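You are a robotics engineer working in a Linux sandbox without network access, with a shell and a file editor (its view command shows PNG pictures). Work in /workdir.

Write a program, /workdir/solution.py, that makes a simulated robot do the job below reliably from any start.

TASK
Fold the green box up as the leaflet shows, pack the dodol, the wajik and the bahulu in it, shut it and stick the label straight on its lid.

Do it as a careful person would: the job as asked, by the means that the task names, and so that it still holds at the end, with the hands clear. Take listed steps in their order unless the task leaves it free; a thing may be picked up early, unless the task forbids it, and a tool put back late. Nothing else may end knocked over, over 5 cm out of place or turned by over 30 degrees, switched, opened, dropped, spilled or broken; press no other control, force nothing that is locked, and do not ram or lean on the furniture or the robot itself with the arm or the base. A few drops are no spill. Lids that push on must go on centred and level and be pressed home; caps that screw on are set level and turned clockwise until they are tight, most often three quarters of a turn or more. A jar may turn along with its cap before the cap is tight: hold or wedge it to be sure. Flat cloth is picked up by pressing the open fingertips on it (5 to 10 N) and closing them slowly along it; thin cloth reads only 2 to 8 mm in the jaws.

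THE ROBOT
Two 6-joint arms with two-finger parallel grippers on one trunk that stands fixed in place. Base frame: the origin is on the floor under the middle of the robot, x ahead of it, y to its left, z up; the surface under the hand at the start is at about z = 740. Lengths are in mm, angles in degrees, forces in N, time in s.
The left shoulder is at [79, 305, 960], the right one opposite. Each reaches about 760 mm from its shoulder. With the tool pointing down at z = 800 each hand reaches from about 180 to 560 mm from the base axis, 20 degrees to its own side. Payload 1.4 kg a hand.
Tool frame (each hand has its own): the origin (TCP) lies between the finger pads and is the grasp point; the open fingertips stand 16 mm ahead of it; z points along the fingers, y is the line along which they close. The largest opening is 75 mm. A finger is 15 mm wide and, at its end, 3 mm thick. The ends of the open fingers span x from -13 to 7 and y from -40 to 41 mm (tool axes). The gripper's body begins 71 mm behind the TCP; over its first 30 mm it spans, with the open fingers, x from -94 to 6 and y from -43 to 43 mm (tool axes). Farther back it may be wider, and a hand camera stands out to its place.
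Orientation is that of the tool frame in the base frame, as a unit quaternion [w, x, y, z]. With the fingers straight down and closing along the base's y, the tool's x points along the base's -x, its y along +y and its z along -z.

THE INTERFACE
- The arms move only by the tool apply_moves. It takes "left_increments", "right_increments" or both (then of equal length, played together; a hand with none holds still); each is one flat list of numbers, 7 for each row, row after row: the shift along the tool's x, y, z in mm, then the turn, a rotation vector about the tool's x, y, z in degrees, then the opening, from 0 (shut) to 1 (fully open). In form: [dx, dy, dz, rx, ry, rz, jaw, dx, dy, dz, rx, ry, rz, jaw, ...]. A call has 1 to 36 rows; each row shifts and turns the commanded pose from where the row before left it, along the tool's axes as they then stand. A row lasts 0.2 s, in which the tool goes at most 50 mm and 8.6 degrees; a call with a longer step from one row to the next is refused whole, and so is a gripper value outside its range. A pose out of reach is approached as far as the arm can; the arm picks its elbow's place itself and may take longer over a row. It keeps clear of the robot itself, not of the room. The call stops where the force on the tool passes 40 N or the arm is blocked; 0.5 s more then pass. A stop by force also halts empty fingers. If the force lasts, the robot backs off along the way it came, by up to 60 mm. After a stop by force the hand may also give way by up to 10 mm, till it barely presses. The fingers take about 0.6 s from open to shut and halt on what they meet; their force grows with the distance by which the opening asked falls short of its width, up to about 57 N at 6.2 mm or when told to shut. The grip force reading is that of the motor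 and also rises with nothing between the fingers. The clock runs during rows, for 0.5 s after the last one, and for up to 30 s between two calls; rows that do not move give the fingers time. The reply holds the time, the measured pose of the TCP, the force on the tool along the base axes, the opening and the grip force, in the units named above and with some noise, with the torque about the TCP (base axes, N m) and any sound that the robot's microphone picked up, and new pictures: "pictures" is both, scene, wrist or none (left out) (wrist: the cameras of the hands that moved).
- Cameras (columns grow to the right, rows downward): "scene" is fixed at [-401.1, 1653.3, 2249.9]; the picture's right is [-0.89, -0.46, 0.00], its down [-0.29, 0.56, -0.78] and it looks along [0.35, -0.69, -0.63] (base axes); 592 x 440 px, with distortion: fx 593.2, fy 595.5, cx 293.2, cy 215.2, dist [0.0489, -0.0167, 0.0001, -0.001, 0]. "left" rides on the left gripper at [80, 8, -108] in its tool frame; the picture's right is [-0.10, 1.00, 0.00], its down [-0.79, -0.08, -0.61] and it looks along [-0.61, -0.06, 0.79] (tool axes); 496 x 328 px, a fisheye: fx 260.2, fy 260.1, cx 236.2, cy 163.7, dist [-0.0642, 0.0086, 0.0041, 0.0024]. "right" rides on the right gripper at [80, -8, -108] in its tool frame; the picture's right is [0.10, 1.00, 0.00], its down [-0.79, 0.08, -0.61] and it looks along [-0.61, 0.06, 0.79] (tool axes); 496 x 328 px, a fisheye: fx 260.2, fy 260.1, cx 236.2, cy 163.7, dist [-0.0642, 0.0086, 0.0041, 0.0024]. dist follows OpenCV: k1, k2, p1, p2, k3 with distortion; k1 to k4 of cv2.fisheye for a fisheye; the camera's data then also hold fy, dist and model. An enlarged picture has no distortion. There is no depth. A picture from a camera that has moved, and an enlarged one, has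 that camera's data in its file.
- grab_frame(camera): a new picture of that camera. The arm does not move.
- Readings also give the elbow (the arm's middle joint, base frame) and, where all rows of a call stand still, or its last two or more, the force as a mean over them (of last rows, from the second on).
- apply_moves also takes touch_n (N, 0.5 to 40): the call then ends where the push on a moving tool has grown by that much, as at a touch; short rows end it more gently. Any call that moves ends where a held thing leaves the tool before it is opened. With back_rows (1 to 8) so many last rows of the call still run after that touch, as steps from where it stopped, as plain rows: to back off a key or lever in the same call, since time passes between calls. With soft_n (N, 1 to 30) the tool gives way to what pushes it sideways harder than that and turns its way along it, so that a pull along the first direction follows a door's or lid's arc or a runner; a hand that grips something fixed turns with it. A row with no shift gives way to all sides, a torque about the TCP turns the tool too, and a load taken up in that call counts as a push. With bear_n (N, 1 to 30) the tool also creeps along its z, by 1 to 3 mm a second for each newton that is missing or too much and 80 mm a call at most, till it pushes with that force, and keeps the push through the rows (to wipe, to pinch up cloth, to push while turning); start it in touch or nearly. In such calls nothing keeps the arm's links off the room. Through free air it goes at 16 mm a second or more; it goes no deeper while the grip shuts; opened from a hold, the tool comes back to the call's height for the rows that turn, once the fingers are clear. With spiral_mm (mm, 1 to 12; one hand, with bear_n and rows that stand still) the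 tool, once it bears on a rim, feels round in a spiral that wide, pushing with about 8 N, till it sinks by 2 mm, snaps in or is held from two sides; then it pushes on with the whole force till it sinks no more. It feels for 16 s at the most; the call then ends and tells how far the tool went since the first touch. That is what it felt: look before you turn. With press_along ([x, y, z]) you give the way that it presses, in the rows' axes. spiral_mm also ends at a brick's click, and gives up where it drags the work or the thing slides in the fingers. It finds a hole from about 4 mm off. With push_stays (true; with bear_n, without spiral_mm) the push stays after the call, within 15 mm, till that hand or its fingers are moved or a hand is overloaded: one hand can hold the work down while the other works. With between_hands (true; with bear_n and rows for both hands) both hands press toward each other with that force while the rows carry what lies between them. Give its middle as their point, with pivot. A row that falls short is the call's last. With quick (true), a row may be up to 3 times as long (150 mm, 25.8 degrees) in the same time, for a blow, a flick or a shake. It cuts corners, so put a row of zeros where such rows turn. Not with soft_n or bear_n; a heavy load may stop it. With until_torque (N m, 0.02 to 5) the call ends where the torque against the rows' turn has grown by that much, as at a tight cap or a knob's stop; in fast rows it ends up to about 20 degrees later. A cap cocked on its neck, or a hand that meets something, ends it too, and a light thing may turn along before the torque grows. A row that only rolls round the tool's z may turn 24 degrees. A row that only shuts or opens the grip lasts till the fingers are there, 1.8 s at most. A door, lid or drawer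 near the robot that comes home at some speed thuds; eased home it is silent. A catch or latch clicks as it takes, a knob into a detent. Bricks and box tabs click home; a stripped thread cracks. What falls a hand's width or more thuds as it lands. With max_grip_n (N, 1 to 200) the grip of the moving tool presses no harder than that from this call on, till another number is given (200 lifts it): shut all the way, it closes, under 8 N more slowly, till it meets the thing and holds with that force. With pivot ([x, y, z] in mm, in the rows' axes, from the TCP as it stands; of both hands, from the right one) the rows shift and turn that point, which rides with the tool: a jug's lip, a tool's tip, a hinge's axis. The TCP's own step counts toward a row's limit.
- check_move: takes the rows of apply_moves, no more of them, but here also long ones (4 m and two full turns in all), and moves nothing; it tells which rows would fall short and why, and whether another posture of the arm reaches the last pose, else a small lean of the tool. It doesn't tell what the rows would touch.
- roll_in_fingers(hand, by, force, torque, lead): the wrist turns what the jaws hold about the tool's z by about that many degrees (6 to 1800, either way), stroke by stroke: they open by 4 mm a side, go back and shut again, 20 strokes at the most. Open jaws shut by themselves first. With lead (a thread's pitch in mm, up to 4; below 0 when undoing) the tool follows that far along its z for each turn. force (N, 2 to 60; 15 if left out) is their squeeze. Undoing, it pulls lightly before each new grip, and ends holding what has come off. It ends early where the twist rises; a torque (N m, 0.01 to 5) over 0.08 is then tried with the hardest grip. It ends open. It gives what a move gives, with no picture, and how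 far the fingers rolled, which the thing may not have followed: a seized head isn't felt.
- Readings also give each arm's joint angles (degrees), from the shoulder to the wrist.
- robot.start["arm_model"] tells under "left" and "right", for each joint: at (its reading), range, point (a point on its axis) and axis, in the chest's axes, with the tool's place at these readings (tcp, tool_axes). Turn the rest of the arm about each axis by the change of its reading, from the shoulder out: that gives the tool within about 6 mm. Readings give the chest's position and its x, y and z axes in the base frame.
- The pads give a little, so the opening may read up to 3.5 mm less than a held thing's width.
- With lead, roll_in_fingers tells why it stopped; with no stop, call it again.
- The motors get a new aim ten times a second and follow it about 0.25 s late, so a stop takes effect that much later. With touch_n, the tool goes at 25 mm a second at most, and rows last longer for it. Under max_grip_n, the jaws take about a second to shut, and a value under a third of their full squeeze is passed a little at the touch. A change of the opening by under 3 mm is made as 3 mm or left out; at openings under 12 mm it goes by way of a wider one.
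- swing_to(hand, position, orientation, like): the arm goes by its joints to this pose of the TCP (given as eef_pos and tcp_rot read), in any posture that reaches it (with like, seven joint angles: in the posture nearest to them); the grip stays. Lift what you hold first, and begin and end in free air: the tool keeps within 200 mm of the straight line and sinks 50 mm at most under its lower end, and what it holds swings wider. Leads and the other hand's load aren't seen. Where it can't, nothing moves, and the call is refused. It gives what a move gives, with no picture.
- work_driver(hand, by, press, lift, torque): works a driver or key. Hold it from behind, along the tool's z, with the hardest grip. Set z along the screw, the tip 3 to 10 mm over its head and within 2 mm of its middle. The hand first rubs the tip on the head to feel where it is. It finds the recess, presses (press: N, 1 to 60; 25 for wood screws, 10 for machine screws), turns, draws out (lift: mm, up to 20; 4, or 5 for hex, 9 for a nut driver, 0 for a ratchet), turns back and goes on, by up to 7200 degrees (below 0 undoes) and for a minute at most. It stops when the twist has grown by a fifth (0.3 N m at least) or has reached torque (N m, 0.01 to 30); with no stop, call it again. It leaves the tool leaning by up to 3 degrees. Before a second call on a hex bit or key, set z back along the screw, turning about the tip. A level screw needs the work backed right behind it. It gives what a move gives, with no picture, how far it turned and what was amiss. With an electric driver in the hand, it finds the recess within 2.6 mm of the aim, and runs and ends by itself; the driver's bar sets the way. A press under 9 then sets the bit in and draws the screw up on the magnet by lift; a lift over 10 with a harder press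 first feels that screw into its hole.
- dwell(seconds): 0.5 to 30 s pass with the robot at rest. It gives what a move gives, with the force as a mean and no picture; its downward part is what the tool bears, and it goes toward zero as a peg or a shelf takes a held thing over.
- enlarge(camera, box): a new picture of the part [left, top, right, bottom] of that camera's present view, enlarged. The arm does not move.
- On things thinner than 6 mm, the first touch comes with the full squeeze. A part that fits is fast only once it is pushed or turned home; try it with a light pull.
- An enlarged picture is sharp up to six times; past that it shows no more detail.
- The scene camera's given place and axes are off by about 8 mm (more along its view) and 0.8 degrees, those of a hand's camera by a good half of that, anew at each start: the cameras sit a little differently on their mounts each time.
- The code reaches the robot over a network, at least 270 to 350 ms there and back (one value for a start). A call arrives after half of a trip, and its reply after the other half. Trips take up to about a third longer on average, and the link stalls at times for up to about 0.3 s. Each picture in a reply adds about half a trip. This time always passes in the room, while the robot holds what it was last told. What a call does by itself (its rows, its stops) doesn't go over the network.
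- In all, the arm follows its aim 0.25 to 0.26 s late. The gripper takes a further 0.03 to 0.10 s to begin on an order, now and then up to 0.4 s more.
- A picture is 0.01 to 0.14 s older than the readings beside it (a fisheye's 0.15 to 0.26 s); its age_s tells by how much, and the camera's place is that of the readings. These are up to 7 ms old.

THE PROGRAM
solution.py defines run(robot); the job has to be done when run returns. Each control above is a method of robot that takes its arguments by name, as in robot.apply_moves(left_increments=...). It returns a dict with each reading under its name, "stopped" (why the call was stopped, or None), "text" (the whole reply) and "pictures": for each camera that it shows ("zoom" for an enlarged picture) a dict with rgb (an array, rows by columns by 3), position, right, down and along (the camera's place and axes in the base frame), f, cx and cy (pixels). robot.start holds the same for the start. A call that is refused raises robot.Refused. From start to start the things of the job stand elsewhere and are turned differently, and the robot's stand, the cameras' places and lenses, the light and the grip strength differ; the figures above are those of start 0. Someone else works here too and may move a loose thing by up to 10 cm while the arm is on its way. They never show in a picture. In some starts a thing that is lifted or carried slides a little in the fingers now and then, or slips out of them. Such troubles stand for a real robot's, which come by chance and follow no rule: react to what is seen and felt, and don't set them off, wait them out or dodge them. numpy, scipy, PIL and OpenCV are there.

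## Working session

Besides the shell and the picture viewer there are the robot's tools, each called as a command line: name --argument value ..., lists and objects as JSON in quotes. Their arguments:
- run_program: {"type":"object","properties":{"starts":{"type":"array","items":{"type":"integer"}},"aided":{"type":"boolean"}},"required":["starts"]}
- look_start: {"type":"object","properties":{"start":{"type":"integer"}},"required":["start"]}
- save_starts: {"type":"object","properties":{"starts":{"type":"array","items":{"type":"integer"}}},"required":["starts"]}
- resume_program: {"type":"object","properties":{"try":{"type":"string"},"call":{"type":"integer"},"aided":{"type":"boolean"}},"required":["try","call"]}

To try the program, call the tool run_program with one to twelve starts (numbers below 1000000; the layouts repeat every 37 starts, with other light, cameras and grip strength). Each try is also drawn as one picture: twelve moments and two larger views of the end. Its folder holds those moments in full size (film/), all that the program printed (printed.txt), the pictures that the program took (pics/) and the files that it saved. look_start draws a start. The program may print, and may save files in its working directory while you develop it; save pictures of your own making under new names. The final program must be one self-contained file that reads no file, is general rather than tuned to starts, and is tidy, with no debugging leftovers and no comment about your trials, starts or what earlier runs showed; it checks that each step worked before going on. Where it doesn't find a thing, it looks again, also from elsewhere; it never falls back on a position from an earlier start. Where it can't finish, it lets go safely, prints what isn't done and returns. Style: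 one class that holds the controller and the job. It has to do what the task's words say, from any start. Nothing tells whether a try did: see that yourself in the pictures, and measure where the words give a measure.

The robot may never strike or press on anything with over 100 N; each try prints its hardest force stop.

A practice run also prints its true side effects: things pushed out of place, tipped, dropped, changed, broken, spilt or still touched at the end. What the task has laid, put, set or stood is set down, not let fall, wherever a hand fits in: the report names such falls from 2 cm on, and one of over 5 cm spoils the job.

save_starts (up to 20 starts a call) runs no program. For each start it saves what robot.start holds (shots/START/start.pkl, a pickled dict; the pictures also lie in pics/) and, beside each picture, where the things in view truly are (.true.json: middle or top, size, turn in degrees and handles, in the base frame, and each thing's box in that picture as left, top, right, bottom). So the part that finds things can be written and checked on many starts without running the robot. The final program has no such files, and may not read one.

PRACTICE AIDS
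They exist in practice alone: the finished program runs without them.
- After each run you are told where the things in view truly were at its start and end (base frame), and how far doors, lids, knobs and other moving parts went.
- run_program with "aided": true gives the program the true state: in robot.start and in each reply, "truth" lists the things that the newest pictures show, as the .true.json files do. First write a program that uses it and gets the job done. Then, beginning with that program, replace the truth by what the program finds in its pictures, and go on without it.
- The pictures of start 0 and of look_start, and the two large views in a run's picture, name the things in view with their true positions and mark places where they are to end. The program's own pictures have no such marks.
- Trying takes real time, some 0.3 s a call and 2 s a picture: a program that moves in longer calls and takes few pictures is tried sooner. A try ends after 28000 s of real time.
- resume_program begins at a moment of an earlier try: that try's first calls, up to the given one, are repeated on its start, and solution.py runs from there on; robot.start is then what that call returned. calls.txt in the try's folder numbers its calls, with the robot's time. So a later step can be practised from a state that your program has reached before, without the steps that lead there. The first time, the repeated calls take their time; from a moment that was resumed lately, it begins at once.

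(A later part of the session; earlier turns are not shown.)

```bash
cd /workdir; cat src/50_pack.py src/60_work.py
```

```text
    # ---------------------------------------------------------------- packing

    def sweet_step(self, title, name, places, costs, jaws, grips=None):
        """A hand comes down to a sweet at one of some places (box frame), changes its opening and goes up again."""
        leans, offsets = choices(GRIP_LEANS, GRIP_OFFSETS)
        k, grip = choices(range(len(places)), range(len(leans)) if grips is None else grips)
        lean = leans[grip]
        goals = places[k] @ placed(spin(Z, 90) @ spin(Y, 180 + lean), np.c_[0 * lean, offsets[grip], 3 + 0 * lean],
                                   np.c_[6.3 * np.sign(lean), 0 * lean, 0 * lean])
        lift = shift(0, 0, 85 if title == "put" else 55)
        step = self.step(f"{title} the {name}", self.put, costs[k] + abs(lean) / 4 + abs(offsets[grip]) / 3, (name, *self.packed),
                         above=[to(lift @ goals, jaw=jaws[0])], near=[to(shift(0, 0, 24) @ goals, step=25)], down=[to(goals, step=8)],
                         jaw=[to(jaw=jaws[1], rows=2)], up=[to(shift(0, 0, 24) @ goals, step=12), to(lift @ goals, step=25)])
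        step.grips, step.name = grip, name
        return step

    def takes(self, name, askew=False):
        """The jobs that take a sweet off the table, the best first. Askew, the fingers turn it as they close."""
        yaw, roll = choices((0, 16, -16, 32, -32), (0, 9, -9)) if askew else np.zeros((2, 1))
        turns = pose(spin(Z, yaw) @ spin(Y, roll), np.outer(abs(roll) / 2.6, Z))
        places = inv(self.box) @ self.things[name][1] @ np.vstack([turns, pose(spin(Z, 180)) @ turns])
        step = self.sweet_step("take", name, places, np.tile(abs(yaw) / 2 + abs(roll), 2), (OPEN if askew else 68, SWEET[0]))
        return sorted((job for h in HANDS for job in self.variants(step, h, self.box, 0, 90)), key=lambda job: job.cost)

    def take(self, job):
        """Takes a sweet with a light grip, after a last look at it from above."""
        h, name = job.hand, job.step.name
        planned = self.things[name][1]
        self.approach(job)
        view = self.shoot(h)
        seen = view.found.get(name)
        if seen is None and self.sweet_at(view, name, carry(planned, np.outer((-34, -27, 27, 34), Y) + SWEET * Z)).sum() > 1:
            seen = planned
        if seen is None or norm(seen[:3, 3] - planned[:3, 3]) > 20:
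            raise Snag(f"the {name} is not where it was")
        turn = wrap(2 * (heading(seen) - heading(planned))) / 2
        job.place = planar(*seen[:2, 3], heading(planned) + turn) @ inv(planned) @ self.box
        for phase in ("near", "down"):
            self.play(job, phase)
            self.settle(h)
        self.arms[h].load = 30
        self.play(job, "jaw", max_grip_n=SWEET_GRIP)
        self.await_jaws(h)
        self.note(name, None)
        self.check_grip(h, name)
        self.play(job, "up")
        self.check_grip(h, name)

    def nudge_step(self, name, side, end):
        """Shut fingers push a sweet's long side, in the middle or at one end, to where it is easier to take."""
        place, shoulder = self.things[name][1], self.arms["left"].points[0]
        shares = np.array([0, 0.25, 0.5, 0.75, 1])
        moves = swing(-17 * end * Y, Z, 60 * side * end * shares) if end else shift(np.outer(shares, -70 * side * X))
        start, after = (carry(inv(place @ move), shoulder)[:2] for move in moves[[0, -1]])
        turns, tilts = uprights((20, 36, 50, 58))
        turns = spin(Z, np.degrees(np.arctan2(start[1], start[0]))) @ turns
        balls, radii = carry(pose(turns, 8 * Z), self.fingers[:, :3]), self.fingers[:, 3]
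        out = SWEET[0] / 2 + np.where(balls[..., 2] - radii < SWEET[2], radii - side * balls[..., 0], 0).max(1).clip(max=13)
        goals = inv(self.box) @ place @ pose(turns, carry(moves, np.c_[side * out, 29 * end + 0 * out, 8 + 0 * out]))
        clear = shift((inv(self.box) @ place)[:3, 0] * side * 7) @ goals[0]
        costs = tilts / 12 + out / 8 + max(norm(after) - 560, 260 - norm(after), 0) / 2 + abs(unit(after)[0]) * (8 if norm(after) < 625 else -12)
        step = self.step("push the " + name, self.nudge, costs, (name,), above=[to(shift(0, 0, 40) @ clear, jaw=0)], near=[to(clear, step=12)],
                         push=[to(goal, step=9) for goal in goals], leave=[to(shift(0, 0, 50) @ goals[-1])])
        step.name, step.aim = name, place @ moves[-1]
        return step if norm(after) < max(norm(start), 610) else None

    def free_sweet(self, name):
        """Pushes a sweet that can't be taken as it lies, or moves the box away from it."""
        steps = [self.nudge_step(name, side, end) for side in (1, -1) for end in (1, 0, -1)]
        jobs = [self.arrange(step, self.box) for step in steps if step]
        if any(jobs):
            return self.nudge(min(filter(None, jobs), key=lambda job: job.step.costs[job.hand][job.index]))
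        self.obstacles[name] = block(self.things[name][1], np.array([170, 170, 200]))
        self.advance([(0, self.spread_step(0))], move=True)

    def nudge(self, job):
        self.approach(job)
        self.play(job, "near", max_grip_n=200)
        self.settle(job.hand)
        self.play(job, "push")
        self.note(job.step.name, job.step.aim)
        self.play(job, "leave")

    def check_grip(self, h, name):
        if not SWEET[0] - 8 < self.width(h) < SWEET[0] + 5:
            self.arms[h].load = 0
            raise Snag(f"the {name} is not in the fingers")

    def sweet_at(self, view, name, points):
        """Whether a view shows a sweet's wrapper at each of some points."""
        return sample(np.float32(self.wrappers(view)[name]), project(view.camera, carry(inv(self.eye(view)), points)), 0) > 0.5

    def slipped(self, job, view):
        """How far the sweet has slid along itself in the fingers, from where its nearer end is seen."""
        h, step = job.hand, job.step
        sweet = self.where(h) @ inv(step.goals[job.index, 2]) @ step.places[job.index]
        way = np.sign(carry(inv(sweet), self.eye(view)[:3, 3])[1])
        offs = np.arange(-18.0, 19)
        height = SWEET[2] * (abs(carry(inv(sweet), self.eye(view)[:3, 3])[1]) < SWEET[1] / 2)
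        seen = self.sweet_at(view, step.name, carry(sweet, np.outer(way * (SWEET[1] / 2 + offs), Y) + height * Z))
        return sweet[:3, 1] * way * (offs[seen].max() + 0.5 if seen.any() else 0)

    def put(self, job):
        """Sets down the sweet that a hand carries."""
        h, a = job.hand, self.arms[job.hand]
        self.begin(job)
        self.check_grip(h, job.step.name)
        job.place = shift(-self.slipped(job, self.shoot(h)) * (1, 1, 0)) @ job.place
        self.play(job, "near")
        self.settle(h)
        self.check_grip(h, job.step.name)
        self.play(job, "down")
        self.move({h: to(force=-1.5 * Z, rows=2)})
        self.note(job.step.name, job.place @ job.step.places[job.index] @ shift(0, 0, -job.step.places[job.index, 2, 3]))
        a.load = 0
        self.play(job, "jaw")
        self.play(job, "up")

    def put_step(self, name, places, costs, takes):
        """The step that sets a sweet down at one of some places, with the grips by which it can be taken."""
        places = np.vstack([places, places @ pose(spin(Z, 180))])
        grips = sorted({job.step.grips[job.index] for job in takes})
        step = self.sweet_step("put", name, places, np.tile(costs, 2), (SWEET[0], SWEET[0] + 9), grips)
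        step.places = np.repeat(places, len(grips), 0)
        for h in HANDS:
            step.gaps[h][~np.isin(step.grips, [job.step.grips[job.index] for job in takes if job.hand == h])] = -1
        return step

    def free_spots(self):
        """Poses (box frame) on the free table near the left arm, and their costs."""
        x, y, yaw = choices(np.arange(self.table_edge + 80, 520, 45), range(120, 500, 45), range(0, 180, 45))
        places = planar(x, y, yaw)
        blocks = [*self.obstacles.values(), *self.box_slabs().values(), block(self.box, np.array([200, 110, 3]))]
        room = np.min([box_distance(carry(inv(frame), places[:, :3, 3] + 30 * Z), low - 200 * Z, high) for frame, low, high in blocks], 0)
        costs = abs(np.hypot(x - 60, y - 300) - 360) / 10 - np.minimum(room, 130) / 4
        best = np.argsort(costs + 999 * (room < 55))[:16]
        return inv(self.box) @ places[best], costs[best]

    def shift_sweet(self, take, put):
        """Takes a sweet and sets it down. If that fails with it still held, sets it down on the table."""
        try:
            self.take(take)
            put.step.run(put)
        except Snag as snag:
            if self.arms[take.hand].load:
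                with suppress(Snag):
                    self.check_grip(take.hand, take.step.name)
            self.recover(snag)
            self.inspect(take.hand, {})
            for step in (put.step, self.put_step(take.step.name, *self.free_spots(), [take])) * 2:
                step.gaps[take.hand][step.grips != take.step.grips[take.index]], step.gaps[OTHER[take.hand]][:] = -1, -1
                job = self.arms[take.hand].load and self.arrange(step, self.box)
                with suppress(Snag):
                    job and self.put(job)

    def spread_step(self, x):
        """Shut fingers go down between the sweets and open, to make room for one more."""
        y, flip, lean = choices((4, 14, -6), (1, -1), (0, 12, -12, 24, -24))
        goals = placed(spin(Z, 90 * flip) @ spin(Y, 180 + lean), np.c_[x + 0 * y, y, 8 + 0 * y],
                       np.c_[6.3 * np.sign(lean) - 4, 0 * y, 0 * y])
        return self.step("make room", self.play_all, abs(lean) / 4 + abs(y - 4), tuple(SWEETS), above=[to(shift(0, 0, 80) @ goals, jaw=OPEN)],
                         near=[to(jaw=0, rows=3), to(shift(0, 0, 22) @ goals, step=25)], down=[to(goals, step=8)],
                         spread=[to(jaw=jaw, rows=2) for jaw in (20, 32, 44, 56)] + [to(jaw=40, rows=2), to(shift(0, 0, 80) @ goals)])

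    def play_all(self, job):
        self.begin(job)
        for phase in list(job.step.phases)[1:]:
            self.play(job, phase, max_grip_n=200)
            if phase == "near":
                self.settle(job.hand)

    def pack(self, name):
        """One try at bringing a sweet into the box, or a step toward it. Tells whether it was there already."""
        if name in self.packed:
            return True
        if self.packed:
            self.view_inside()
        xs = np.arange(-34.0, 35)
        ends = [carry(spot, np.outer((-42, 0, 42), Y))[:, 0] for other, spot in self.packed.items() if other != name]
        room = np.min([abs(xs[:, None] - end).min(1) - SWEET[0] / 2 for end in ends] or [99 - xs], 0)
        x, room = xs[room.argmax()], room.max()
        if 6 < room < 30 and self.failures.get("make room", 0) < 3:
            self.advance([(0, self.spread_step(x))])
            return
        self.seek(name)
        if name in self.packed:
            return
        takes = self.takes(name)
        slot = planar(x, 3, 0, 2 * HALF_CARD + SWEET[2] * (room < 26))
        step = takes and self.put_step(name, slot[None], np.zeros(1), takes)
        put = step and self.arrange(step, self.box)
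        if not put and len(takes) > 14:
            return self.advance([(0, step)], move=True)
        if not put:
            takes = takes or self.takes(name, askew=True)
            put = takes and self.arrange(self.put_step(name, *self.free_spots(), takes[:6]), self.box)
        if not put:
            return self.free_sweet(name)
        self.shift_sweet(next(job for job in takes if job.hand == put.hand and job.step.grips[job.index] == put.step.grips[put.index]), put)
        self.seek(name)

    # ---------------------------------------------------------------- shutting

    def shut_step(self, tilt, start):
        """The rear finger swings the lid over; the front one bends the tuck in behind the front wall.

        A lid that leans far back is only stood up, while the other hand holds the box.
        """
        spot, flip, lean = choices((0, 24, -24, 48, -48), (1, -1), (0, 14, -14, 28, -28))
        x, costs = X * flip[:, None], abs(lean) / 4 + abs(spot) / 8 + abs(tilt) / 3
        upright = aimed(-Z * cos(lean[:, None]) + x * sin(lean[:, None]), x)

        def at(lid, tuck=None, clear=0, up=0, press=0.6, **more):
            angles = {"back": np.interp(lid - start, (0, 25), (self.angles["back"], 90)), "lid": lid, "tuck": tuck or self.angles["tuck"]}
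            frames, turn = self.folded(angles), spin(X, tilt + np.interp(lid, (46, 67, 70), (0, 13, 0)))
            along, normal, across = frames["lid"][:3, 1], frames["tuck"][:3, 2], turn @ Y
            corner = carry(frames["lid"], self.panels["tuck"].hinge * Y + HALF_CARD * Y)
            rear = corner - np.interp(lid, (-50, 26, 44, 70, 90), (13, 28, 42, 42, 22)) * (turn @ Z if along @ across > 0 else along)
            jaw = (rear - corner) @ normal / (across @ normal) if tuck else OPEN
            tip = np.c_[-6.3 * np.sign(lean), np.sign(upright[:, 1, 1]) * jaw / 2, 0 * lean]
            return to(placed(turn @ upright, rear + across * clear + Z * up + X * spot[:, None], tip), jaw=jaw, at=tip, angles=angles,
                      force=frames["lid"][:3, 2] * press, **more)

        first, last = min(start, 36), 25 if start < -35 else 44
        ways = dict(above=[at(first, None, 8, 70, 0)],
                    over=[at(first, None, 8, 0, 0)] + [at(lid) for lid in np.linspace(first, last, 2 + int((last - first) / 13))])
        if start < -35:
            step = self.step("stand the lid up", self.push, costs, ("lid", "tuck"), True, **ways,
                             leave=[at(5, press=0), at(-10, None, 0, 55, 0)])
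            step.after, step.holds, step.hold = {"lid": 0}, dict(over=3), 7.0
            step.mishaps = [{"lid": angle} for angle in (-40, -20, 15)]
            return step
        step = self.step(
            "shut the lid", self.shut, costs, ("lid", "tuck"), **ways,
            tuck=[at(lid, tuck, 3, rows=3) for lid, tuck in ((45, 98), (46, 122), (46, 150))],
            down=[at(lid, 150, 2, rows=2) for lid in (53, 60, 67)],
            home=[at(70, 110, rows=2), at(72, rows=3), at(82, rows=2), at(90, press=3, rows=2), at(90, press=14, rows=3), to(rows=2)],
            leave=[at(90, press=0, rows=2), at(90, None, 0, 60, 0)])
        step.after, step.disturbs, step.mishaps = {"lid": 90}, ["tuck"], [{"lid": angle} for angle in (30, 46, 60, 76)]
        return step

    def shut(self, job):
        self.begin(job)
        for phase in ("over", "tuck", "down", "home", "leave"):
            self.play(job, phase, max_grip_n=200)
            if phase == "over":
                self.settle(job.hand)

    def press_step(self, title, points, force):
        """Shut fingertips press straight down on some points, one after the other."""
        turns, tilts = uprights()
        ways = []
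        for point in points:
            ways += [to(pose(turns, point + 9 * Z), force=0 * Z, rows=2), to(pose(turns, point), force=-2 * Z),
                     to(force=-force * Z, rows=2), to(rows=2), to(pose(turns, point + 9 * Z), force=0 * Z, rows=2)]
        return self.step(title, self.play_all, tilts / 3, tuple(self.panels), above=[to(pose(turns, points[0] + 70 * Z), jaw=OPEN)],
                         near=[to(jaw=0, rows=3), to(pose(turns, points[0] + 15 * Z))], press=ways,
                         leave=[to(pose(turns, points[-1] + 70 * Z))])

    def shut_lid(self):
        """One try at shutting the lid, at a place where it can then be labelled. Tells whether it was shut already."""
        if self.angles["lid"] > 86:
            return True
        if self.angles["lid"] > 72 and not self.failures.get("press the lid home"):
            steps = [self.press_step("press the lid home", [LID - 40 * Y + x * X for x in (0, 55, -55)], 15)]
            steps[0].after = {"lid": 90}
        else:
            steps = [self.lay_step(self.peels())]
            for start in (0, self.angles["lid"]) if self.angles["lid"] < -35 else (self.angles["lid"],):
                needs, steps = steps, [self.shut_step(tilt, start) for tilt in (0, -5)]
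                for step in steps:
                    step.needs = needs
            self.failures.pop("press the lid home", 0)
        self.advance([(0, step) for step in steps])

    # ---------------------------------------------------------------- labelling

    @staticmethod
    def label_grips(places):
        """Poses of a hand that holds the end of a label at some places; their slopes, and which finger is below."""
        k, slope, flip = choices(range(len(places)), (45, 35, 55, 65), (1, -1))
        turns = aimed(Y * cos(slope[:, None]) - Z * sin(slope[:, None]), X * flip[:, None])
        return places[k], pose(turns, -LABEL_GRIP * Y), slope, flip

    def peel_step(self):
        """A hand pinches the end of the label that stands out from the feeder, and draws the label off."""
        places, grips, slopes, flips = self.label_grips((inv(self.box) @ self.things["label"][1])[None])
        step = self.step("peel the label", self.peel, abs(slopes - 40) / 2, ("label", "feeder"),
                         above=[to(places @ grips @ shift(0, 0, -60), jaw=44)], near=[to(places @ grips @ shift(0, 0, -25))],
                         on=[to(places @ grips)], pinch=[to(jaw=22, rows=2), to(places @ grips @ shift(0, 0, -1), jaw=0, rows=4)],
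                         off=[to(places @ shift(0, -back, up) @ grips, step=6) for back, up in ((6, 8), (18, 30), (30, 85))])
        step.flips = flips
        return step

    def peels(self):
        step = self.peel_step()
        return sorted((job for h in HANDS for job in self.variants(step, h, self.box, 0, 8)), key=lambda job: job.cost)

    def peel(self, job):
        h = job.hand
        self.approach(job)
        for phase in ("near", "on"):
            self.play(job, phase)
            self.settle(h)
        self.play(job, "pinch", max_grip_n=200)
        self.play(job, "off")

    def lay_step(self, peels, middle=LID):
        """The label's free end is set on the lid and the rest lowered after it; the other hand holds it while the fingers leave."""
        places, grips, slopes, flips = self.label_grips(planar(*middle[:2], np.array([0, 180]), middle[2]))
        free = LABEL[1] / 2 + LABEL_GRIP

        def at(angle, up=0, back=0, jaw=0, **more):
            lifts = np.c_[0 * slopes, LABEL_DRAG + free * (1 - cos(angle)) - back + jaw / 2 * sin(slopes),
                          free * sin(angle) + up + (3 + jaw / 2) * cos(slopes)]
            return to(places @ shift(lifts) @ grips, jaw=jaw, **more)

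        step = self.step("lay the label", self.lay, abs(slopes - 45) / 2, tuple(self.panels), True,
                         above=[at(slopes, 40, angles={"lid": 90, "tuck": 90})], near=[at(slopes, 12)],
                         down=[at(slopes * share, step=6) for share in (1, 0.75, 0.5, 0.25, 0)] + [to(force=-2 * Z, rows=2)],
                         leave=[at(0 * slopes, 1, 0, 20, force=0 * Z, rows=3), at(0 * slopes, 3, 34, 20, step=5), at(0 * slopes, 60, 50, 20)])
        step.spots, step.hold = [middle + (x, y, 0) for x in (0, 16, -16) for y in (-32, -22, 22, 32)], 7.0
        step.held_from = -4
        for h in HANDS:
            step.gaps[h][~np.isin(flips, [job.step.flips[job.index] for job in peels if job.hand == h])] = -1
        step.flips = flips
        return step

    def lay(self, job):
        self.begin(job)
        self.play(job, "near")
        self.settle(job.hand)
        self.play(job, "down")
        with suppress(Snag):
            self.hold(job)
        self.play(job, "leave")
        self.end(job)

    def label_on_lid(self, middle=LID):
        """The label's pose in the box frame, if it is seen lying on the lid."""
        view = self.view_of("right", self.box @ shift(middle), np.r_[LABEL * 1.5, 0], (190, 260))
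        if view and self.look("right", view):
            place = self.spot_label(view, carry(self.box, middle), 45, True)
            return None if place is None else inv(self.box) @ place
        return None

    def stick_label(self, middle=LID):
        """One try at taking the label to the lid and rubbing it on. Tells whether it is there."""
        self.seek_label()
        peels = self.peels()
        lay = self.arrange(self.lay_step(peels, middle), self.box)
        if not lay:
            raise Snag("the label can't be brought to the lid")
        self.peel(next(job for job in peels if job.hand == lay.hand and job.step.flips[job.index] == lay.step.flips[lay.index]))
        self.lay(lay)
        place = self.label_on_lid(middle)
        if place is not None:
            spots = carry(place, [(x, y, 0) for x, y in ((0, 0), (-19, 29), (19, 29), (19, 0), (19, -29), (-19, -29), (-19, 0))])
            self.advance([(0, self.press_step("press the label on", spots, 7))])
        return place is not None

    # ---------------------------------------------------------------- the job

    def get_bearings(self):
        """Learns the errors of both arms from the flat blank, and finds the table's edge and the things."""
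        views = [self.prepare(h, self.robot.start["pictures"][h]) for h in HANDS]
        for view in views:
            self.fit_mount(view)
            self.look(view.hand, view)
        for h in HANDS:
            self.park(OTHER[h])
            views += self.calibrate(h, 9)
            colours = np.vstack([view.rgb[::6, ::6].reshape(-1, 3) for view in views if view.hand == h])
            self.arms[h].white = np.median(colours[colours.min(1) > np.percentile(colours.min(1), 60)], 0)
        self.table_edge = self.find_table_edge(views)
        self.note_leaflet()
        for view in views:
            self.notice(view)
            if view.hand == "right" and "label" not in self.things:
                self.note_label(view)
        self.seek_label()
        for name in SWEETS:
            if name not in self.things:
                self.seek(name)
        self.note_leaflet()

    def note_leaflet(self):
        """Keeps the arms from the back of the table, where the leaflet stands, except where things are known to lie."""
        back = max(self.table_edge + 460, carry(self.box, self.edges.points)[:, 0].max())
        ys = [place[1, 3] for _, place in self.things.values() if place[0, 3] > back - 110]
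        left, right = min([y - 85 for y in ys if y > 0] + [600]), max([y + 85 for y in ys if y < 0] + [-600])
        self.obstacles["leaflet"] = (planar(back, 0, 0) @ pose(spin(Y, 20)), np.array([0, right, 0]), np.array([200, left, 300]))

    def persist(self, lack, one_try, tries):
        """Repeats a stage until it finds that it is done."""
        for _ in range(tries):
            try:
                if one_try():
                    return
            except Snag as snag:
                self.recover(snag)
                self.inspect("left", {})
        raise Snag(lack)

    def work(self):
        try:
            self.get_bearings()
            self.persist("the box is not folded", self.fold_tray, 75)
            for name in SWEETS:
                self.persist(f"the {name} is not packed", lambda: self.pack(name), 12)
            self.persist("the lid is not shut", self.shut_lid, 20)
            self.persist("the label is not on the lid", self.stick_label, 5)
            self.persist("the lid has not stayed shut", self.shut_lid, 3)
            print("done")
        except Snag as snag:
            print("not done:", snag)
        for h in HANDS:
            with suppress(Snag):
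                self.arms[h].load = 0
                self.travel(h, shift(0, 0, 60) @ self.arms[h].goal, OPEN)
                self.park(h)
```

```bash
cd /workdir; cat src/10_arm.py src/15_room.py
```

```text
    def __init__(self, robot):
        self.robot = robot
        self.reply = robot.start
        self.arms = {h: self.read_arm(h) for h in HANDS}
        self.build_blank()
        self.build_gripper()
        self.angles = dict.fromkeys(self.panels, 0.0)
        self.unsure = dict.fromkeys(list(self.panels)[1:], 0.2)
        self.box_places = []
        self.touched = True
        self.looks = []
        self.obstacles = {}
        self.things = {}
        self.packed = {}
        self.failures = {}
        self.table_edge = 0.0
        self.random = np.random.default_rng(0)
        for h in HANDS:
            self.resync(h)

    # ---------------------------------------------------------------- kinematics

    def read_arm(self, h):
        model = self.robot.start["arm_model"][h]
        used = [0, 1, 3, 4, 5, 6]
        chest = np.array(self.robot.start["chest position"]).round(-1)
        a = SimpleNamespace(at=np.array(model["at"])[used], range=np.array(model["range"])[used],
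                            points=np.array(model["point"])[used] + chest,
                            axes=unit(np.array(model["axis"])[used]))
        a.tool = pose(Rotation.from_matrix(np.transpose(model["tool_axes"])).as_matrix(),
                      model["tcp"] + chest) @ shift(0, 0, TIP)
        a.cross = np.cross(np.eye(3), a.axes[:, None])
        a.wrist = a.points[5] + a.axes[5] * dot(a.points[4] - a.points[5], a.axes[5])
        a.ahead = np.cross(a.axes[1], Z) * np.sign(dot(np.cross(a.axes[1], Z), a.points[1] - a.points[0]))
        a.mount = inv(self.read_pose(h)) @ camera_pose(self.robot.start["pictures"][h])
        a.learnt, a.mean, a.weight = ARM_MEAN.copy(), ARM_MEAN.copy(), np.diag(ARM_SPREAD ** -2.0)
        a.jaw, a.load, a.white = self.reply[h + "_grip_width"], 0, None
        return a

    def read_pose(self, h):
        w, x, y, z = self.reply[h + "_tcp_rot"]
        return pose(Rotation.from_quat([x, y, z, w]).as_matrix(), self.reply[h + "_eef_pos"]) @ shift(0, 0, TIP)

    @staticmethod
    def chain(a, q):
        """Fingertip poses, joint points and joint axes for rows of joint angles."""
        turn, place = np.broadcast_to(np.eye(3), q.shape[:-1] + (3, 3)), np.zeros(3)
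        s, c = sin(q - a.at)[..., None, None], cos(q - a.at)[..., None, None]
        points, axes = [], []
        for i, k in enumerate(a.cross):
            axes.append(turn @ a.axes[i])
            points.append(turn @ a.points[i] + place)
            turn = turn @ (np.eye(3) + s[..., i, :, :] * k + (1 - c[..., i, :, :]) * (k @ k))
            place = points[-1] - turn @ a.points[i]
        return pose(turn, place) @ a.tool, np.stack(points, -2), np.stack(axes, -2)

    def solve(self, a, goal):
        """Joint angles for fingertip poses, and how many degrees they stay within the arm's reach."""
        def signed(u, v, axis):
            return np.degrees(np.arctan2(dot(np.cross(u, v), axis), dot(u, v) - dot(u, axis) * dot(v, axis)))

        def flat(v, ahead=a.ahead):
            return dot(v, ahead) + 1j * v[..., 2]

        wrist = goal[..., :3, :3] @ carry(inv(a.tool), a.wrist) + goal[..., :3, 3]
        ahead = unit((wrist - a.points[0]) * (1, 1, 0))
        roll = goal[..., :3, :3] @ (a.tool[:3, :3].T @ a.axes[5])
        pitch = np.angle(flat(roll, ahead) / flat(a.axes[5]))
        upper, fore = flat(a.points[2] - a.points[1]), flat(a.points[3] - a.points[2])
        reach = (flat(wrist - a.points[0], ahead) - flat(a.points[1] - a.points[0])
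                 - flat(a.wrist - a.points[3]) * np.exp(1j * pitch))
        inner = (abs(reach) ** 2 - abs(upper) ** 2 - abs(fore) ** 2) / (2 * abs(upper * fore))
        elbow = -np.arccos(np.clip(inner, -1, 1)) - np.angle(fore / upper)
        shoulder = np.angle(reach / (upper + fore * np.exp(1j * elbow)))
        sense = a.axes[1:4] @ np.cross(a.ahead, Z)
        q = np.zeros(goal.shape[:-2] + (6,)) + a.at
        q[..., 0] += signed(a.ahead, ahead, a.axes[0])
        q[..., 1:4] += np.degrees(np.stack([shoulder, elbow, pitch - shoulder - elbow], -1)) * np.sign(sense)
        q[..., 3] = wrap(q[..., 3])
        axes = self.chain(a, q)[2]
        q[..., 4] += signed(axes[..., 5, :], roll, axes[..., 4, :])
        tool, _, axes = self.chain(a, q)
        q[..., 5] = wrap(q[..., 5] + signed(tool[..., :3, 0], goal[..., :3, 0], axes[..., 5, :]))
        spare = np.minimum(q - a.range[:, 0], a.range[:, 1] - q).min(-1)
        return q, np.minimum(np.minimum(spare, 162 - q[..., 2]), (0.89 - inner) * 150)

    def torques(self, a, q, force=None, at=None):
        """Joint torques (N m): of the arm's own weight, or of a force at a point of the hand."""
        tool, points, axes = self.chain(a, q)
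        if force is not None:
            point = (tool[..., :3, :3] @ at[..., None])[..., 0] + tool[..., :3, 3]
            return dot(np.cross(point[..., None, :] - points, force[..., None, :]), axes) / 1000
        masses = ((1.2, points[..., 1:3, :].mean(-2), 1), (1.0, points[..., 2:4, :].mean(-2), 2),
                  (0.4, points[..., 4, :], 3), (1.0, carry(tool, (-40, 0, -126)), 5))
        return sum(dot(np.cross(centre[..., None, :] - points, -9.81 * mass * Z), axes) * (np.arange(6) <= link)
                   for mass, centre, link in masses) / 1000

    @staticmethod
    def base(a, learnt):
        return shift(a.points[0]) @ motion(learnt[6:12]) @ shift(-a.points[0])

    def true_pose(self, a, q, learnt):
        """Where the fingertips truly are when the motors of the unloaded arm read q."""
        return self.base(a, learnt) @ self.chain(a, q + learnt[:6] + learnt[18:] * self.torques(a, q))[0]

    def motor_angles(self, h, goal):
        """The readings at which the fingertips truly are at these poses, and the reach to spare."""
        a = self.arms[h]
        true, spare = self.solve(a, inv(self.base(a, a.learnt)) @ goal)
        q = true - a.learnt[:6]
        q = q - a.learnt[18:] * self.torques(a, q)
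        return q, np.minimum(spare, np.minimum(q - a.range[:, 0], a.range[:, 1] - q).min(-1))

    def joints(self, h):
        """The joint angles as read, less what the arm gives under the force that it exerts."""
        a = self.arms[h]
        return self.solve(a, self.read_pose(h))[0] - GIVE * a.push

    def where(self, h):
        """The true pose of the fingertips now."""
        return self.true_pose(self.arms[h], self.joints(h), self.arms[h].learnt)

    def width(self, h):
        return self.reply[h + "_grip_width"]

    # ---------------------------------------------------------------- moving

    def resync(self, h):
        """Takes the hand's present pose for what it was last told."""
        a = self.arms[h]
        a.effort, a.push, a.sense = np.zeros(7), np.zeros(6), np.zeros(6)
        a.told, a.q, a.goal = self.read_pose(h), self.joints(h), self.where(h)

    def expand(self, h, ways, step):
        """Rows (pose, effort, jaw) that lead the hand through the waypoints. An effort is force, at and twist."""
        a = self.arms[h]
        goal, effort, jaw, rows = a.goal, a.effort, a.jaw, []
        for way in ways if isinstance(ways, list) else [ways]:
            way = way if isinstance(way, dict) else to(way)
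            end = goal if way["goal"] is None else way["goal"]
            end_effort = np.r_[way.get("force", effort[:3]), way.get("at", effort[3:6]),
                               way.get("twist", 0 if "force" in way else effort[6])]
            turn, line = six(inv(goal) @ end)[:3], end[:3, 3] - goal[:3, 3]
            if abs(way.get("jaw", jaw) - jaw) >= 3 or way.get("jaw") in (0, OPEN):
                jaw = way["jaw"]
            landing = -line[2] / 6 * (end[2, 3] - abs(end[2, 1]) * jaw / 2 < TABLE + 12)
            n = max(way.get("rows", 1), int(np.ceil(max(norm(line) / way.get("step", step), norm(turn) / 7.5, landing) - 1e-6)))
            for t in np.arange(1, n + 1) / n:
                rows.append((pose(goal[:3, :3] @ spin(turn, t), goal[:3, 3] + line * t), effort + (end_effort - effort) * t, jaw))
            goal, effort = end, end_effort
        return rows

    def move(self, plans, step=30, **options):
        """Leads one hand or both through their waypoints, allowing for friction and for the soft joints."""
        plans = {h: self.expand(h, ways, step) for h, ways in plans.items()}
        solved = {}
        for h, rows in plans.items():
            a = self.arms[h]
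            goals, efforts, _ = map(np.array, zip(*rows))
            q, spare = self.motor_angles(h, goals)
            if spare.min() < -1.5:
                raise Snag(f"the {h} hand can't reach there")
            solved[h] = q, self.torques(a, q, efforts[:, :3], efforts[:, 3:6]) + self.chain(a, q)[2][..., 2] * efforts[:, 6:] / 1000
        orders = {}
        for h, (q, pushes) in solved.items():
            a, orders[h] = self.arms[h], []
            for angles, a.push, (a.goal, a.effort, a.jaw) in zip(q, pushes, plans[h]):
                a.q, a.sense = angles, np.clip(a.sense + (angles - a.q) / 0.25, -1, 1)
                orders[h].append(self.order(a))
        self.send(orders, **options)

    @staticmethod
    def order(a):
        """The joint angles and the opening that an arm has to be told."""
        return a.q + DEAD_BAND * a.sense + a.push * (SOFTNESS + GIVE), 0 if a.load else a.jaw

    def settle(self, *hands, times=2, within=1.0):
        """Nudges the joints that friction has left off their aim."""
        for _ in range(times):
            orders = {}
            for h in hands:
                a = self.arms[h]
                if norm(a.goal[:3, 3] - self.where(h)[:3, 3]) < within:
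                    continue
                off = a.q - self.joints(h)
                further = np.where(off * a.sense > 0, a.sense + off / DEAD_BAND, np.sign(off))
                a.sense = np.where(abs(off) > (0.08, 0.08, 0.08, 0.2, 0.2, 0.3), further, a.sense)
                orders[h] = [self.order(a)]
            if orders:
                self.send(orders)

    def send(self, orders, **options):
        """Plays rows of joint angles and openings. A flap that shifts in the fingers halts a call, which is then taken up again."""
        count, aims, done = max(map(len, orders.values())), {}, 0
        for h, order in orders.items():
            a, (q, jaws) = self.arms[h], zip(*order, *order[-1:] * (count - len(order)))
            aims[h] = self.chain(a, np.clip(q, a.range[:, 0] + 0.4, a.range[:, 1] - 0.4))[0], jaws
        while done < count:
            rows, reached = {h: [] for h in aims}, []
            while done < count:
                steps = {h: six(shift(0, 0, TIP) @ inv(self.arms[h].told) @ aims[h][0][done] @ shift(0, 0, -TIP)) for h in aims}
                n = 1 + int(max(max(norm(step[:3]) / 8.5, norm(step[3:]) / 49) for step in steps.values()))
                if len(reached) + n > 36:
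                    break
                for h, (poses, jaws) in aims.items():
                    parts = motion(steps[h] * np.arange(n + 1)[:, None] / n)
                    rows[h] += [[*d[3:], *d[:3], min(jaws[done] / OPEN, 1)] for d in six(inv(parts[:-1]) @ parts[1:])]
                    self.arms[h].told = poses[done]
                reached, done = reached + [done] * n, done + 1
            self.reply = self.robot.apply_moves(**{h + "_increments": np.ravel(r).tolist() for h, r in rows.items()}, **options)
            fault = self.reply["stopped"] or next((k + str(v) for k, v in self.reply.items() if "out of reach" in k), "")
            row = re.search(r"row (\d+).*held thing left", fault)
            if row and not any(self.arms[h].load for h in aims):
                done = min(reached[min(int(row[1]), len(reached) - 1)], count - 1)
                for h in aims:
                    self.arms[h].told = self.read_pose(h)
            elif fault:
                for h in aims:
                    self.resync(h)
                raise Snag("the arm stopped: " + fault)

    def await_jaws(self, h):
        """Gives closing fingers the time to meet what is between them."""
        for _ in range(5):
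            before = self.width(h)
            self.reply = self.robot.apply_moves(**{h + "_increments": [0] * 7})
            if before - self.width(h) < 0.5:
                return

    def wait(self, seconds):
        self.reply = self.robot.dwell(seconds=seconds)

    # ---------------------------------------------------------------- clearance

    def build_gripper(self):
        """Balls (x, y, z, radius) that fill the shut fingers and the rest of the left hand."""
        finger, rim = [], []
        for depth in (2, 7, 13, 20, 28, 37, 47, 58, 70):
            r = np.interp(depth, (0, 28, 66), (1.5, 3.6, 11.5))
            back = -6.5 - 0.85 * depth + r
            row = np.linspace(back, 6.5 - r, 2 + int((6 - back) / max(2 * r, 11)))
            finger += [(x, r, -depth, r) for x in row]
            rim += [depth in (2, 37, 70) and x in (row[0], row[-1]) for x in row]
        palm = [(x, y, -96, 14) for x in (-80, -56, -32, -8) for y in (-30, -10, 10, 30)]
        rest = [(-44, 0, z, 31) for z in (-136, -161, -186)] + [(x, 5, -142, 7) for x in (0, 20, 40, 60)] + [(86, 8, -135, 16)]
        self.fingers = np.vstack([finger, np.array(finger) * (1, -1, 1, 1)])
        self.hand = np.vstack([self.fingers, palm, rest])
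        self.radii = np.r_[self.hand[:, 3], 31, 29, 35, 35, [32] * 6]
        self.rim = np.flatnonzero(rim * 2 + [abs(ball[1]) > 20 for ball in palm] + [True] * (len(rest) + 9) + [False])

    def hand_balls(self, h, goal, jaw):
        """Centres of the balls that fill a hand."""
        opening = np.sign(self.hand[:, 1]) * (np.arange(len(self.hand)) < len(self.fingers))
        return carry(goal, self.hand[:, :3] * (1, SIDE[h], 1)
                     + Y * (opening * SIDE[h] * np.asarray(jaw)[..., None] / 2)[..., None])

    def balls(self, h, q, jaw):
        """Centres of the balls that fill an arm, in its own reckoning."""
        tool, points, axes = self.chain(self.arms[h], q)
        wrist = carry(tool, (-44, 0, -183))
        out = unit(points[..., 4, :] - wrist)
        more = [wrist + out * 45, wrist + out * 68] + [points[..., 3, :] + axes[..., 3, :] * d for d in (12, -12)]
        more += [points[..., 3, :] + (points[..., 2, :] - points[..., 3, :]) * t for t in np.linspace(0.2, 1, 5)]
        more.append(points[..., 1, :])
        return np.concatenate([self.hand_balls(h, tool, jaw), np.stack(more, -2)], -2)

    def true_balls(self, h, q, jaw):
        a = self.arms[h]
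        return carry(self.base(a, a.learnt), self.balls(h, q + a.learnt[:6] + a.learnt[18:] * self.torques(a, q), jaw))

    def body(self, h, q, jaw, push=0):
        """An arm's balls as the robot reckons them from its orders, and as they truly are."""
        return np.stack([self.balls(h, q + push * (SOFTNESS + GIVE), jaw), self.true_balls(h, q, jaw)], -3)

    def stance(self, h):
        a = self.arms[h]
        return self.body(h, a.q, a.jaw, a.push)

    def slabs(self, angles=None, place=np.eye(4)):
        """The panels that stand off the table and the sweets in the box, as slabs (pose, low corner, high corner)."""
        return {**{name: (place @ fold, np.r_[panel.outline.min(0), 0], np.r_[panel.outline.max(0), 2 * HALF_CARD])
                   for (name, panel), fold in zip(self.panels.items(), self.folded(angles).values())
                   if (panel.outline @ fold[2, :2]).max() + fold[2, 3] > 8},
                **{name: block(place @ spot, SWEET) for name, spot in self.packed.items()}}

    def box_slabs(self):
        return self.slabs(place=self.box) if self.box_places else {}

    def gap(self, centres, slabs, touch=()):
        """What balls have to spare from slabs. The fingers may come nearer, and may touch some."""
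        is_finger = np.arange(centres.shape[-2]) < len(self.fingers)
        spare, gaps = self.radii[:len(is_finger)] + np.where(is_finger, 2, 7), np.full(centres.shape[:-2], 99.0)
        for name, (place, low, high) in slabs.items():
            first = len(self.fingers) if name in touch else 0
            distance = box_distance(carry(inv(place), centres[..., first:, :]), low, high)
            gaps = np.minimum(gaps, (distance - spare[first:]).min(-1))
        return gaps

    def room(self, body, touch=()):
        """What an arm has to spare from the robot's trunk and mast, its own shoulder, the table and the things that stand about."""
        true, count = body[..., 1, :, :], len(self.fingers)
        trunk = (box_distance(body[..., self.rim, :], *PLATE) - self.radii[self.rim]).min(-1) - (25, 8)
        above = true[..., 2] - self.radii - TABLE
        table = np.minimum(above[..., count:].min(-1) - 7, np.where(above[..., :count].min(-1) < -4, -9, 99))
        hand, (elbow, shoulder) = self.rim[:-9], np.moveaxis(body[..., 0, -2:, None, :], -3, 0)
        offs, along = body[..., 0, hand, :] - shoulder, unit(elbow - shoulder)
        own = norm(offs - along * np.maximum(dot(offs, along), 0)[..., None]) - self.radii[hand] - 62
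        return np.min([trunk.min(-1), table, own.min(-1), true[..., 0].min(-1, where=abs(true[..., 1]) < 90, initial=200) - 95,
                       self.gap(true, self.obstacles, touch)], 0)

    def apart(self, one, other):
        """What two arms have to spare from each other."""
        p, q, radii = one[..., self.rim, :], other[..., self.rim, :], self.radii[self.rim]
        square = dot(p, p)[..., None] + dot(q, q)[..., None, :] - 2 * p @ np.swapaxes(q, -1, -2)
        return ((np.sqrt(np.maximum(square, 0)) - radii - radii[:, None]).min((-1, -2)) - (29, 12)).min(-1)

    def between(self, a, start, end, step=38):
        """Rows of joint angles that lead evenly from one posture to another."""
        poses = self.chain(a, np.linspace(start, end, 9))[0]
        steps = six(inv(poses[:-1]) @ poses[1:])
        count = int(8 * max(norm(steps[:, 3:]).max() / step, norm(steps[:, :3]).max() / 8)) + 1
        return np.linspace(start, end, count + 1)[1:]

    def route(self, h, goal, jaw):
        """Rows of joint angles that take a hand to a pose through free air, or None."""
        a, other = self.arms[h], self.stance(OTHER[h])
        slabs = self.box_slabs()
        end = self.motor_angles(h, goal)[0]

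        def room(q):
            body = self.body(h, np.stack([q, q], 1), np.array([jaw, a.jaw]))
            true = body[..., 1, :, :]
            return np.min([self.room(body), self.apart(body, other), self.gap(true, slabs) - a.load,
                           true[..., 2].min(-1) - TABLE - 12 - a.load], (0, 2))

        def tries():
            for ups in (0, 0), (0, 50), (50, 0), (50, 50), (50, 120), (120, 50), (120, 120), (200, 200):
                yield [shift(0, 0, up) @ p for p, up in zip((a.goal, goal), ups) if up]
            for back in 40, 90:
                yield [a.goal @ shift(0, 0, -back), goal @ shift(0, 0, -back)]
            for _ in range(150):
                ends = [[p @ shift(0, 0, -self.random.uniform(20, 110)), shift(0, 0, self.random.uniform(20, 70)) @ p][self.random.integers(2)]
                        for p in (a.goal, goal)]
                via = shift(self.random.normal(0, 70, 3) + (0, 40 * SIDE[h], 70))
                yield [p for p in (ends[0], via @ ends[0], via @ ends[1], ends[1]) if self.random.random() < 0.7]

        first, last = room(np.array([a.q, end]))
        best, best_spare = None, -99
        for k, vias in enumerate(tries()):
            stops, spare = self.motor_angles(h, np.array([*vias, goal]))
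            if spare[:-1].min(initial=9) < 0:
                continue
            path = np.vstack([self.between(a, p, q, 19) for p, q in zip([a.q, *stops], stops)])
            count = np.arange(len(path))
            spare = (room(path) - np.min([first + count * 1.5, last + count[::-1] * 1.5, 13.5 + 0 * count], 0)).min()
            if spare > best_spare:
                best, best_spare = stops, spare
            if best_spare > -1.5 - k / 13:
                return np.vstack([self.between(a, p, q) for p, q in zip([a.q, *best], best)])
        return None

    def travel(self, h, goal, jaw=None):
        a = self.arms[h]
        jaw = a.jaw if jaw is None else jaw
        path = self.route(h, goal, jaw)
        if path is None:
            raise Snag(f"the {h} hand has no free way")
        a.goal, a.jaw, a.effort, a.push, orders = goal, jaw, np.zeros(7), np.zeros(6), []
        for q in path:
            a.q, a.sense = q, np.clip(a.sense + (q - a.q) / 0.25, -1, 1)
            orders.append(self.order(a))
        self.send({h: orders})

    def park(self, h):
        goal = pose(aimed(-Z, (-1, -0.3 * SIDE[h], 0)), (260, 420 * SIDE[h], 930))
        if norm(self.arms[h].goal[:3, 3] - goal[:3, 3]) > 40:
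            self.travel(h, goal)

    def reach(self, h, goal, jaw=None, body=None):
        """Brings a hand to a pose, with the other one out of the way of it and of its work."""
        jaw = self.arms[h].jaw if jaw is None else jaw
        body = self.body(h, self.motor_angles(h, goal)[0], jaw) if body is None else body
        if self.apart(body, self.stance(OTHER[h])).min() < 25 or self.route(h, goal, jaw) is None:
            self.park(OTHER[h])
        self.travel(h, goal, jaw)
```

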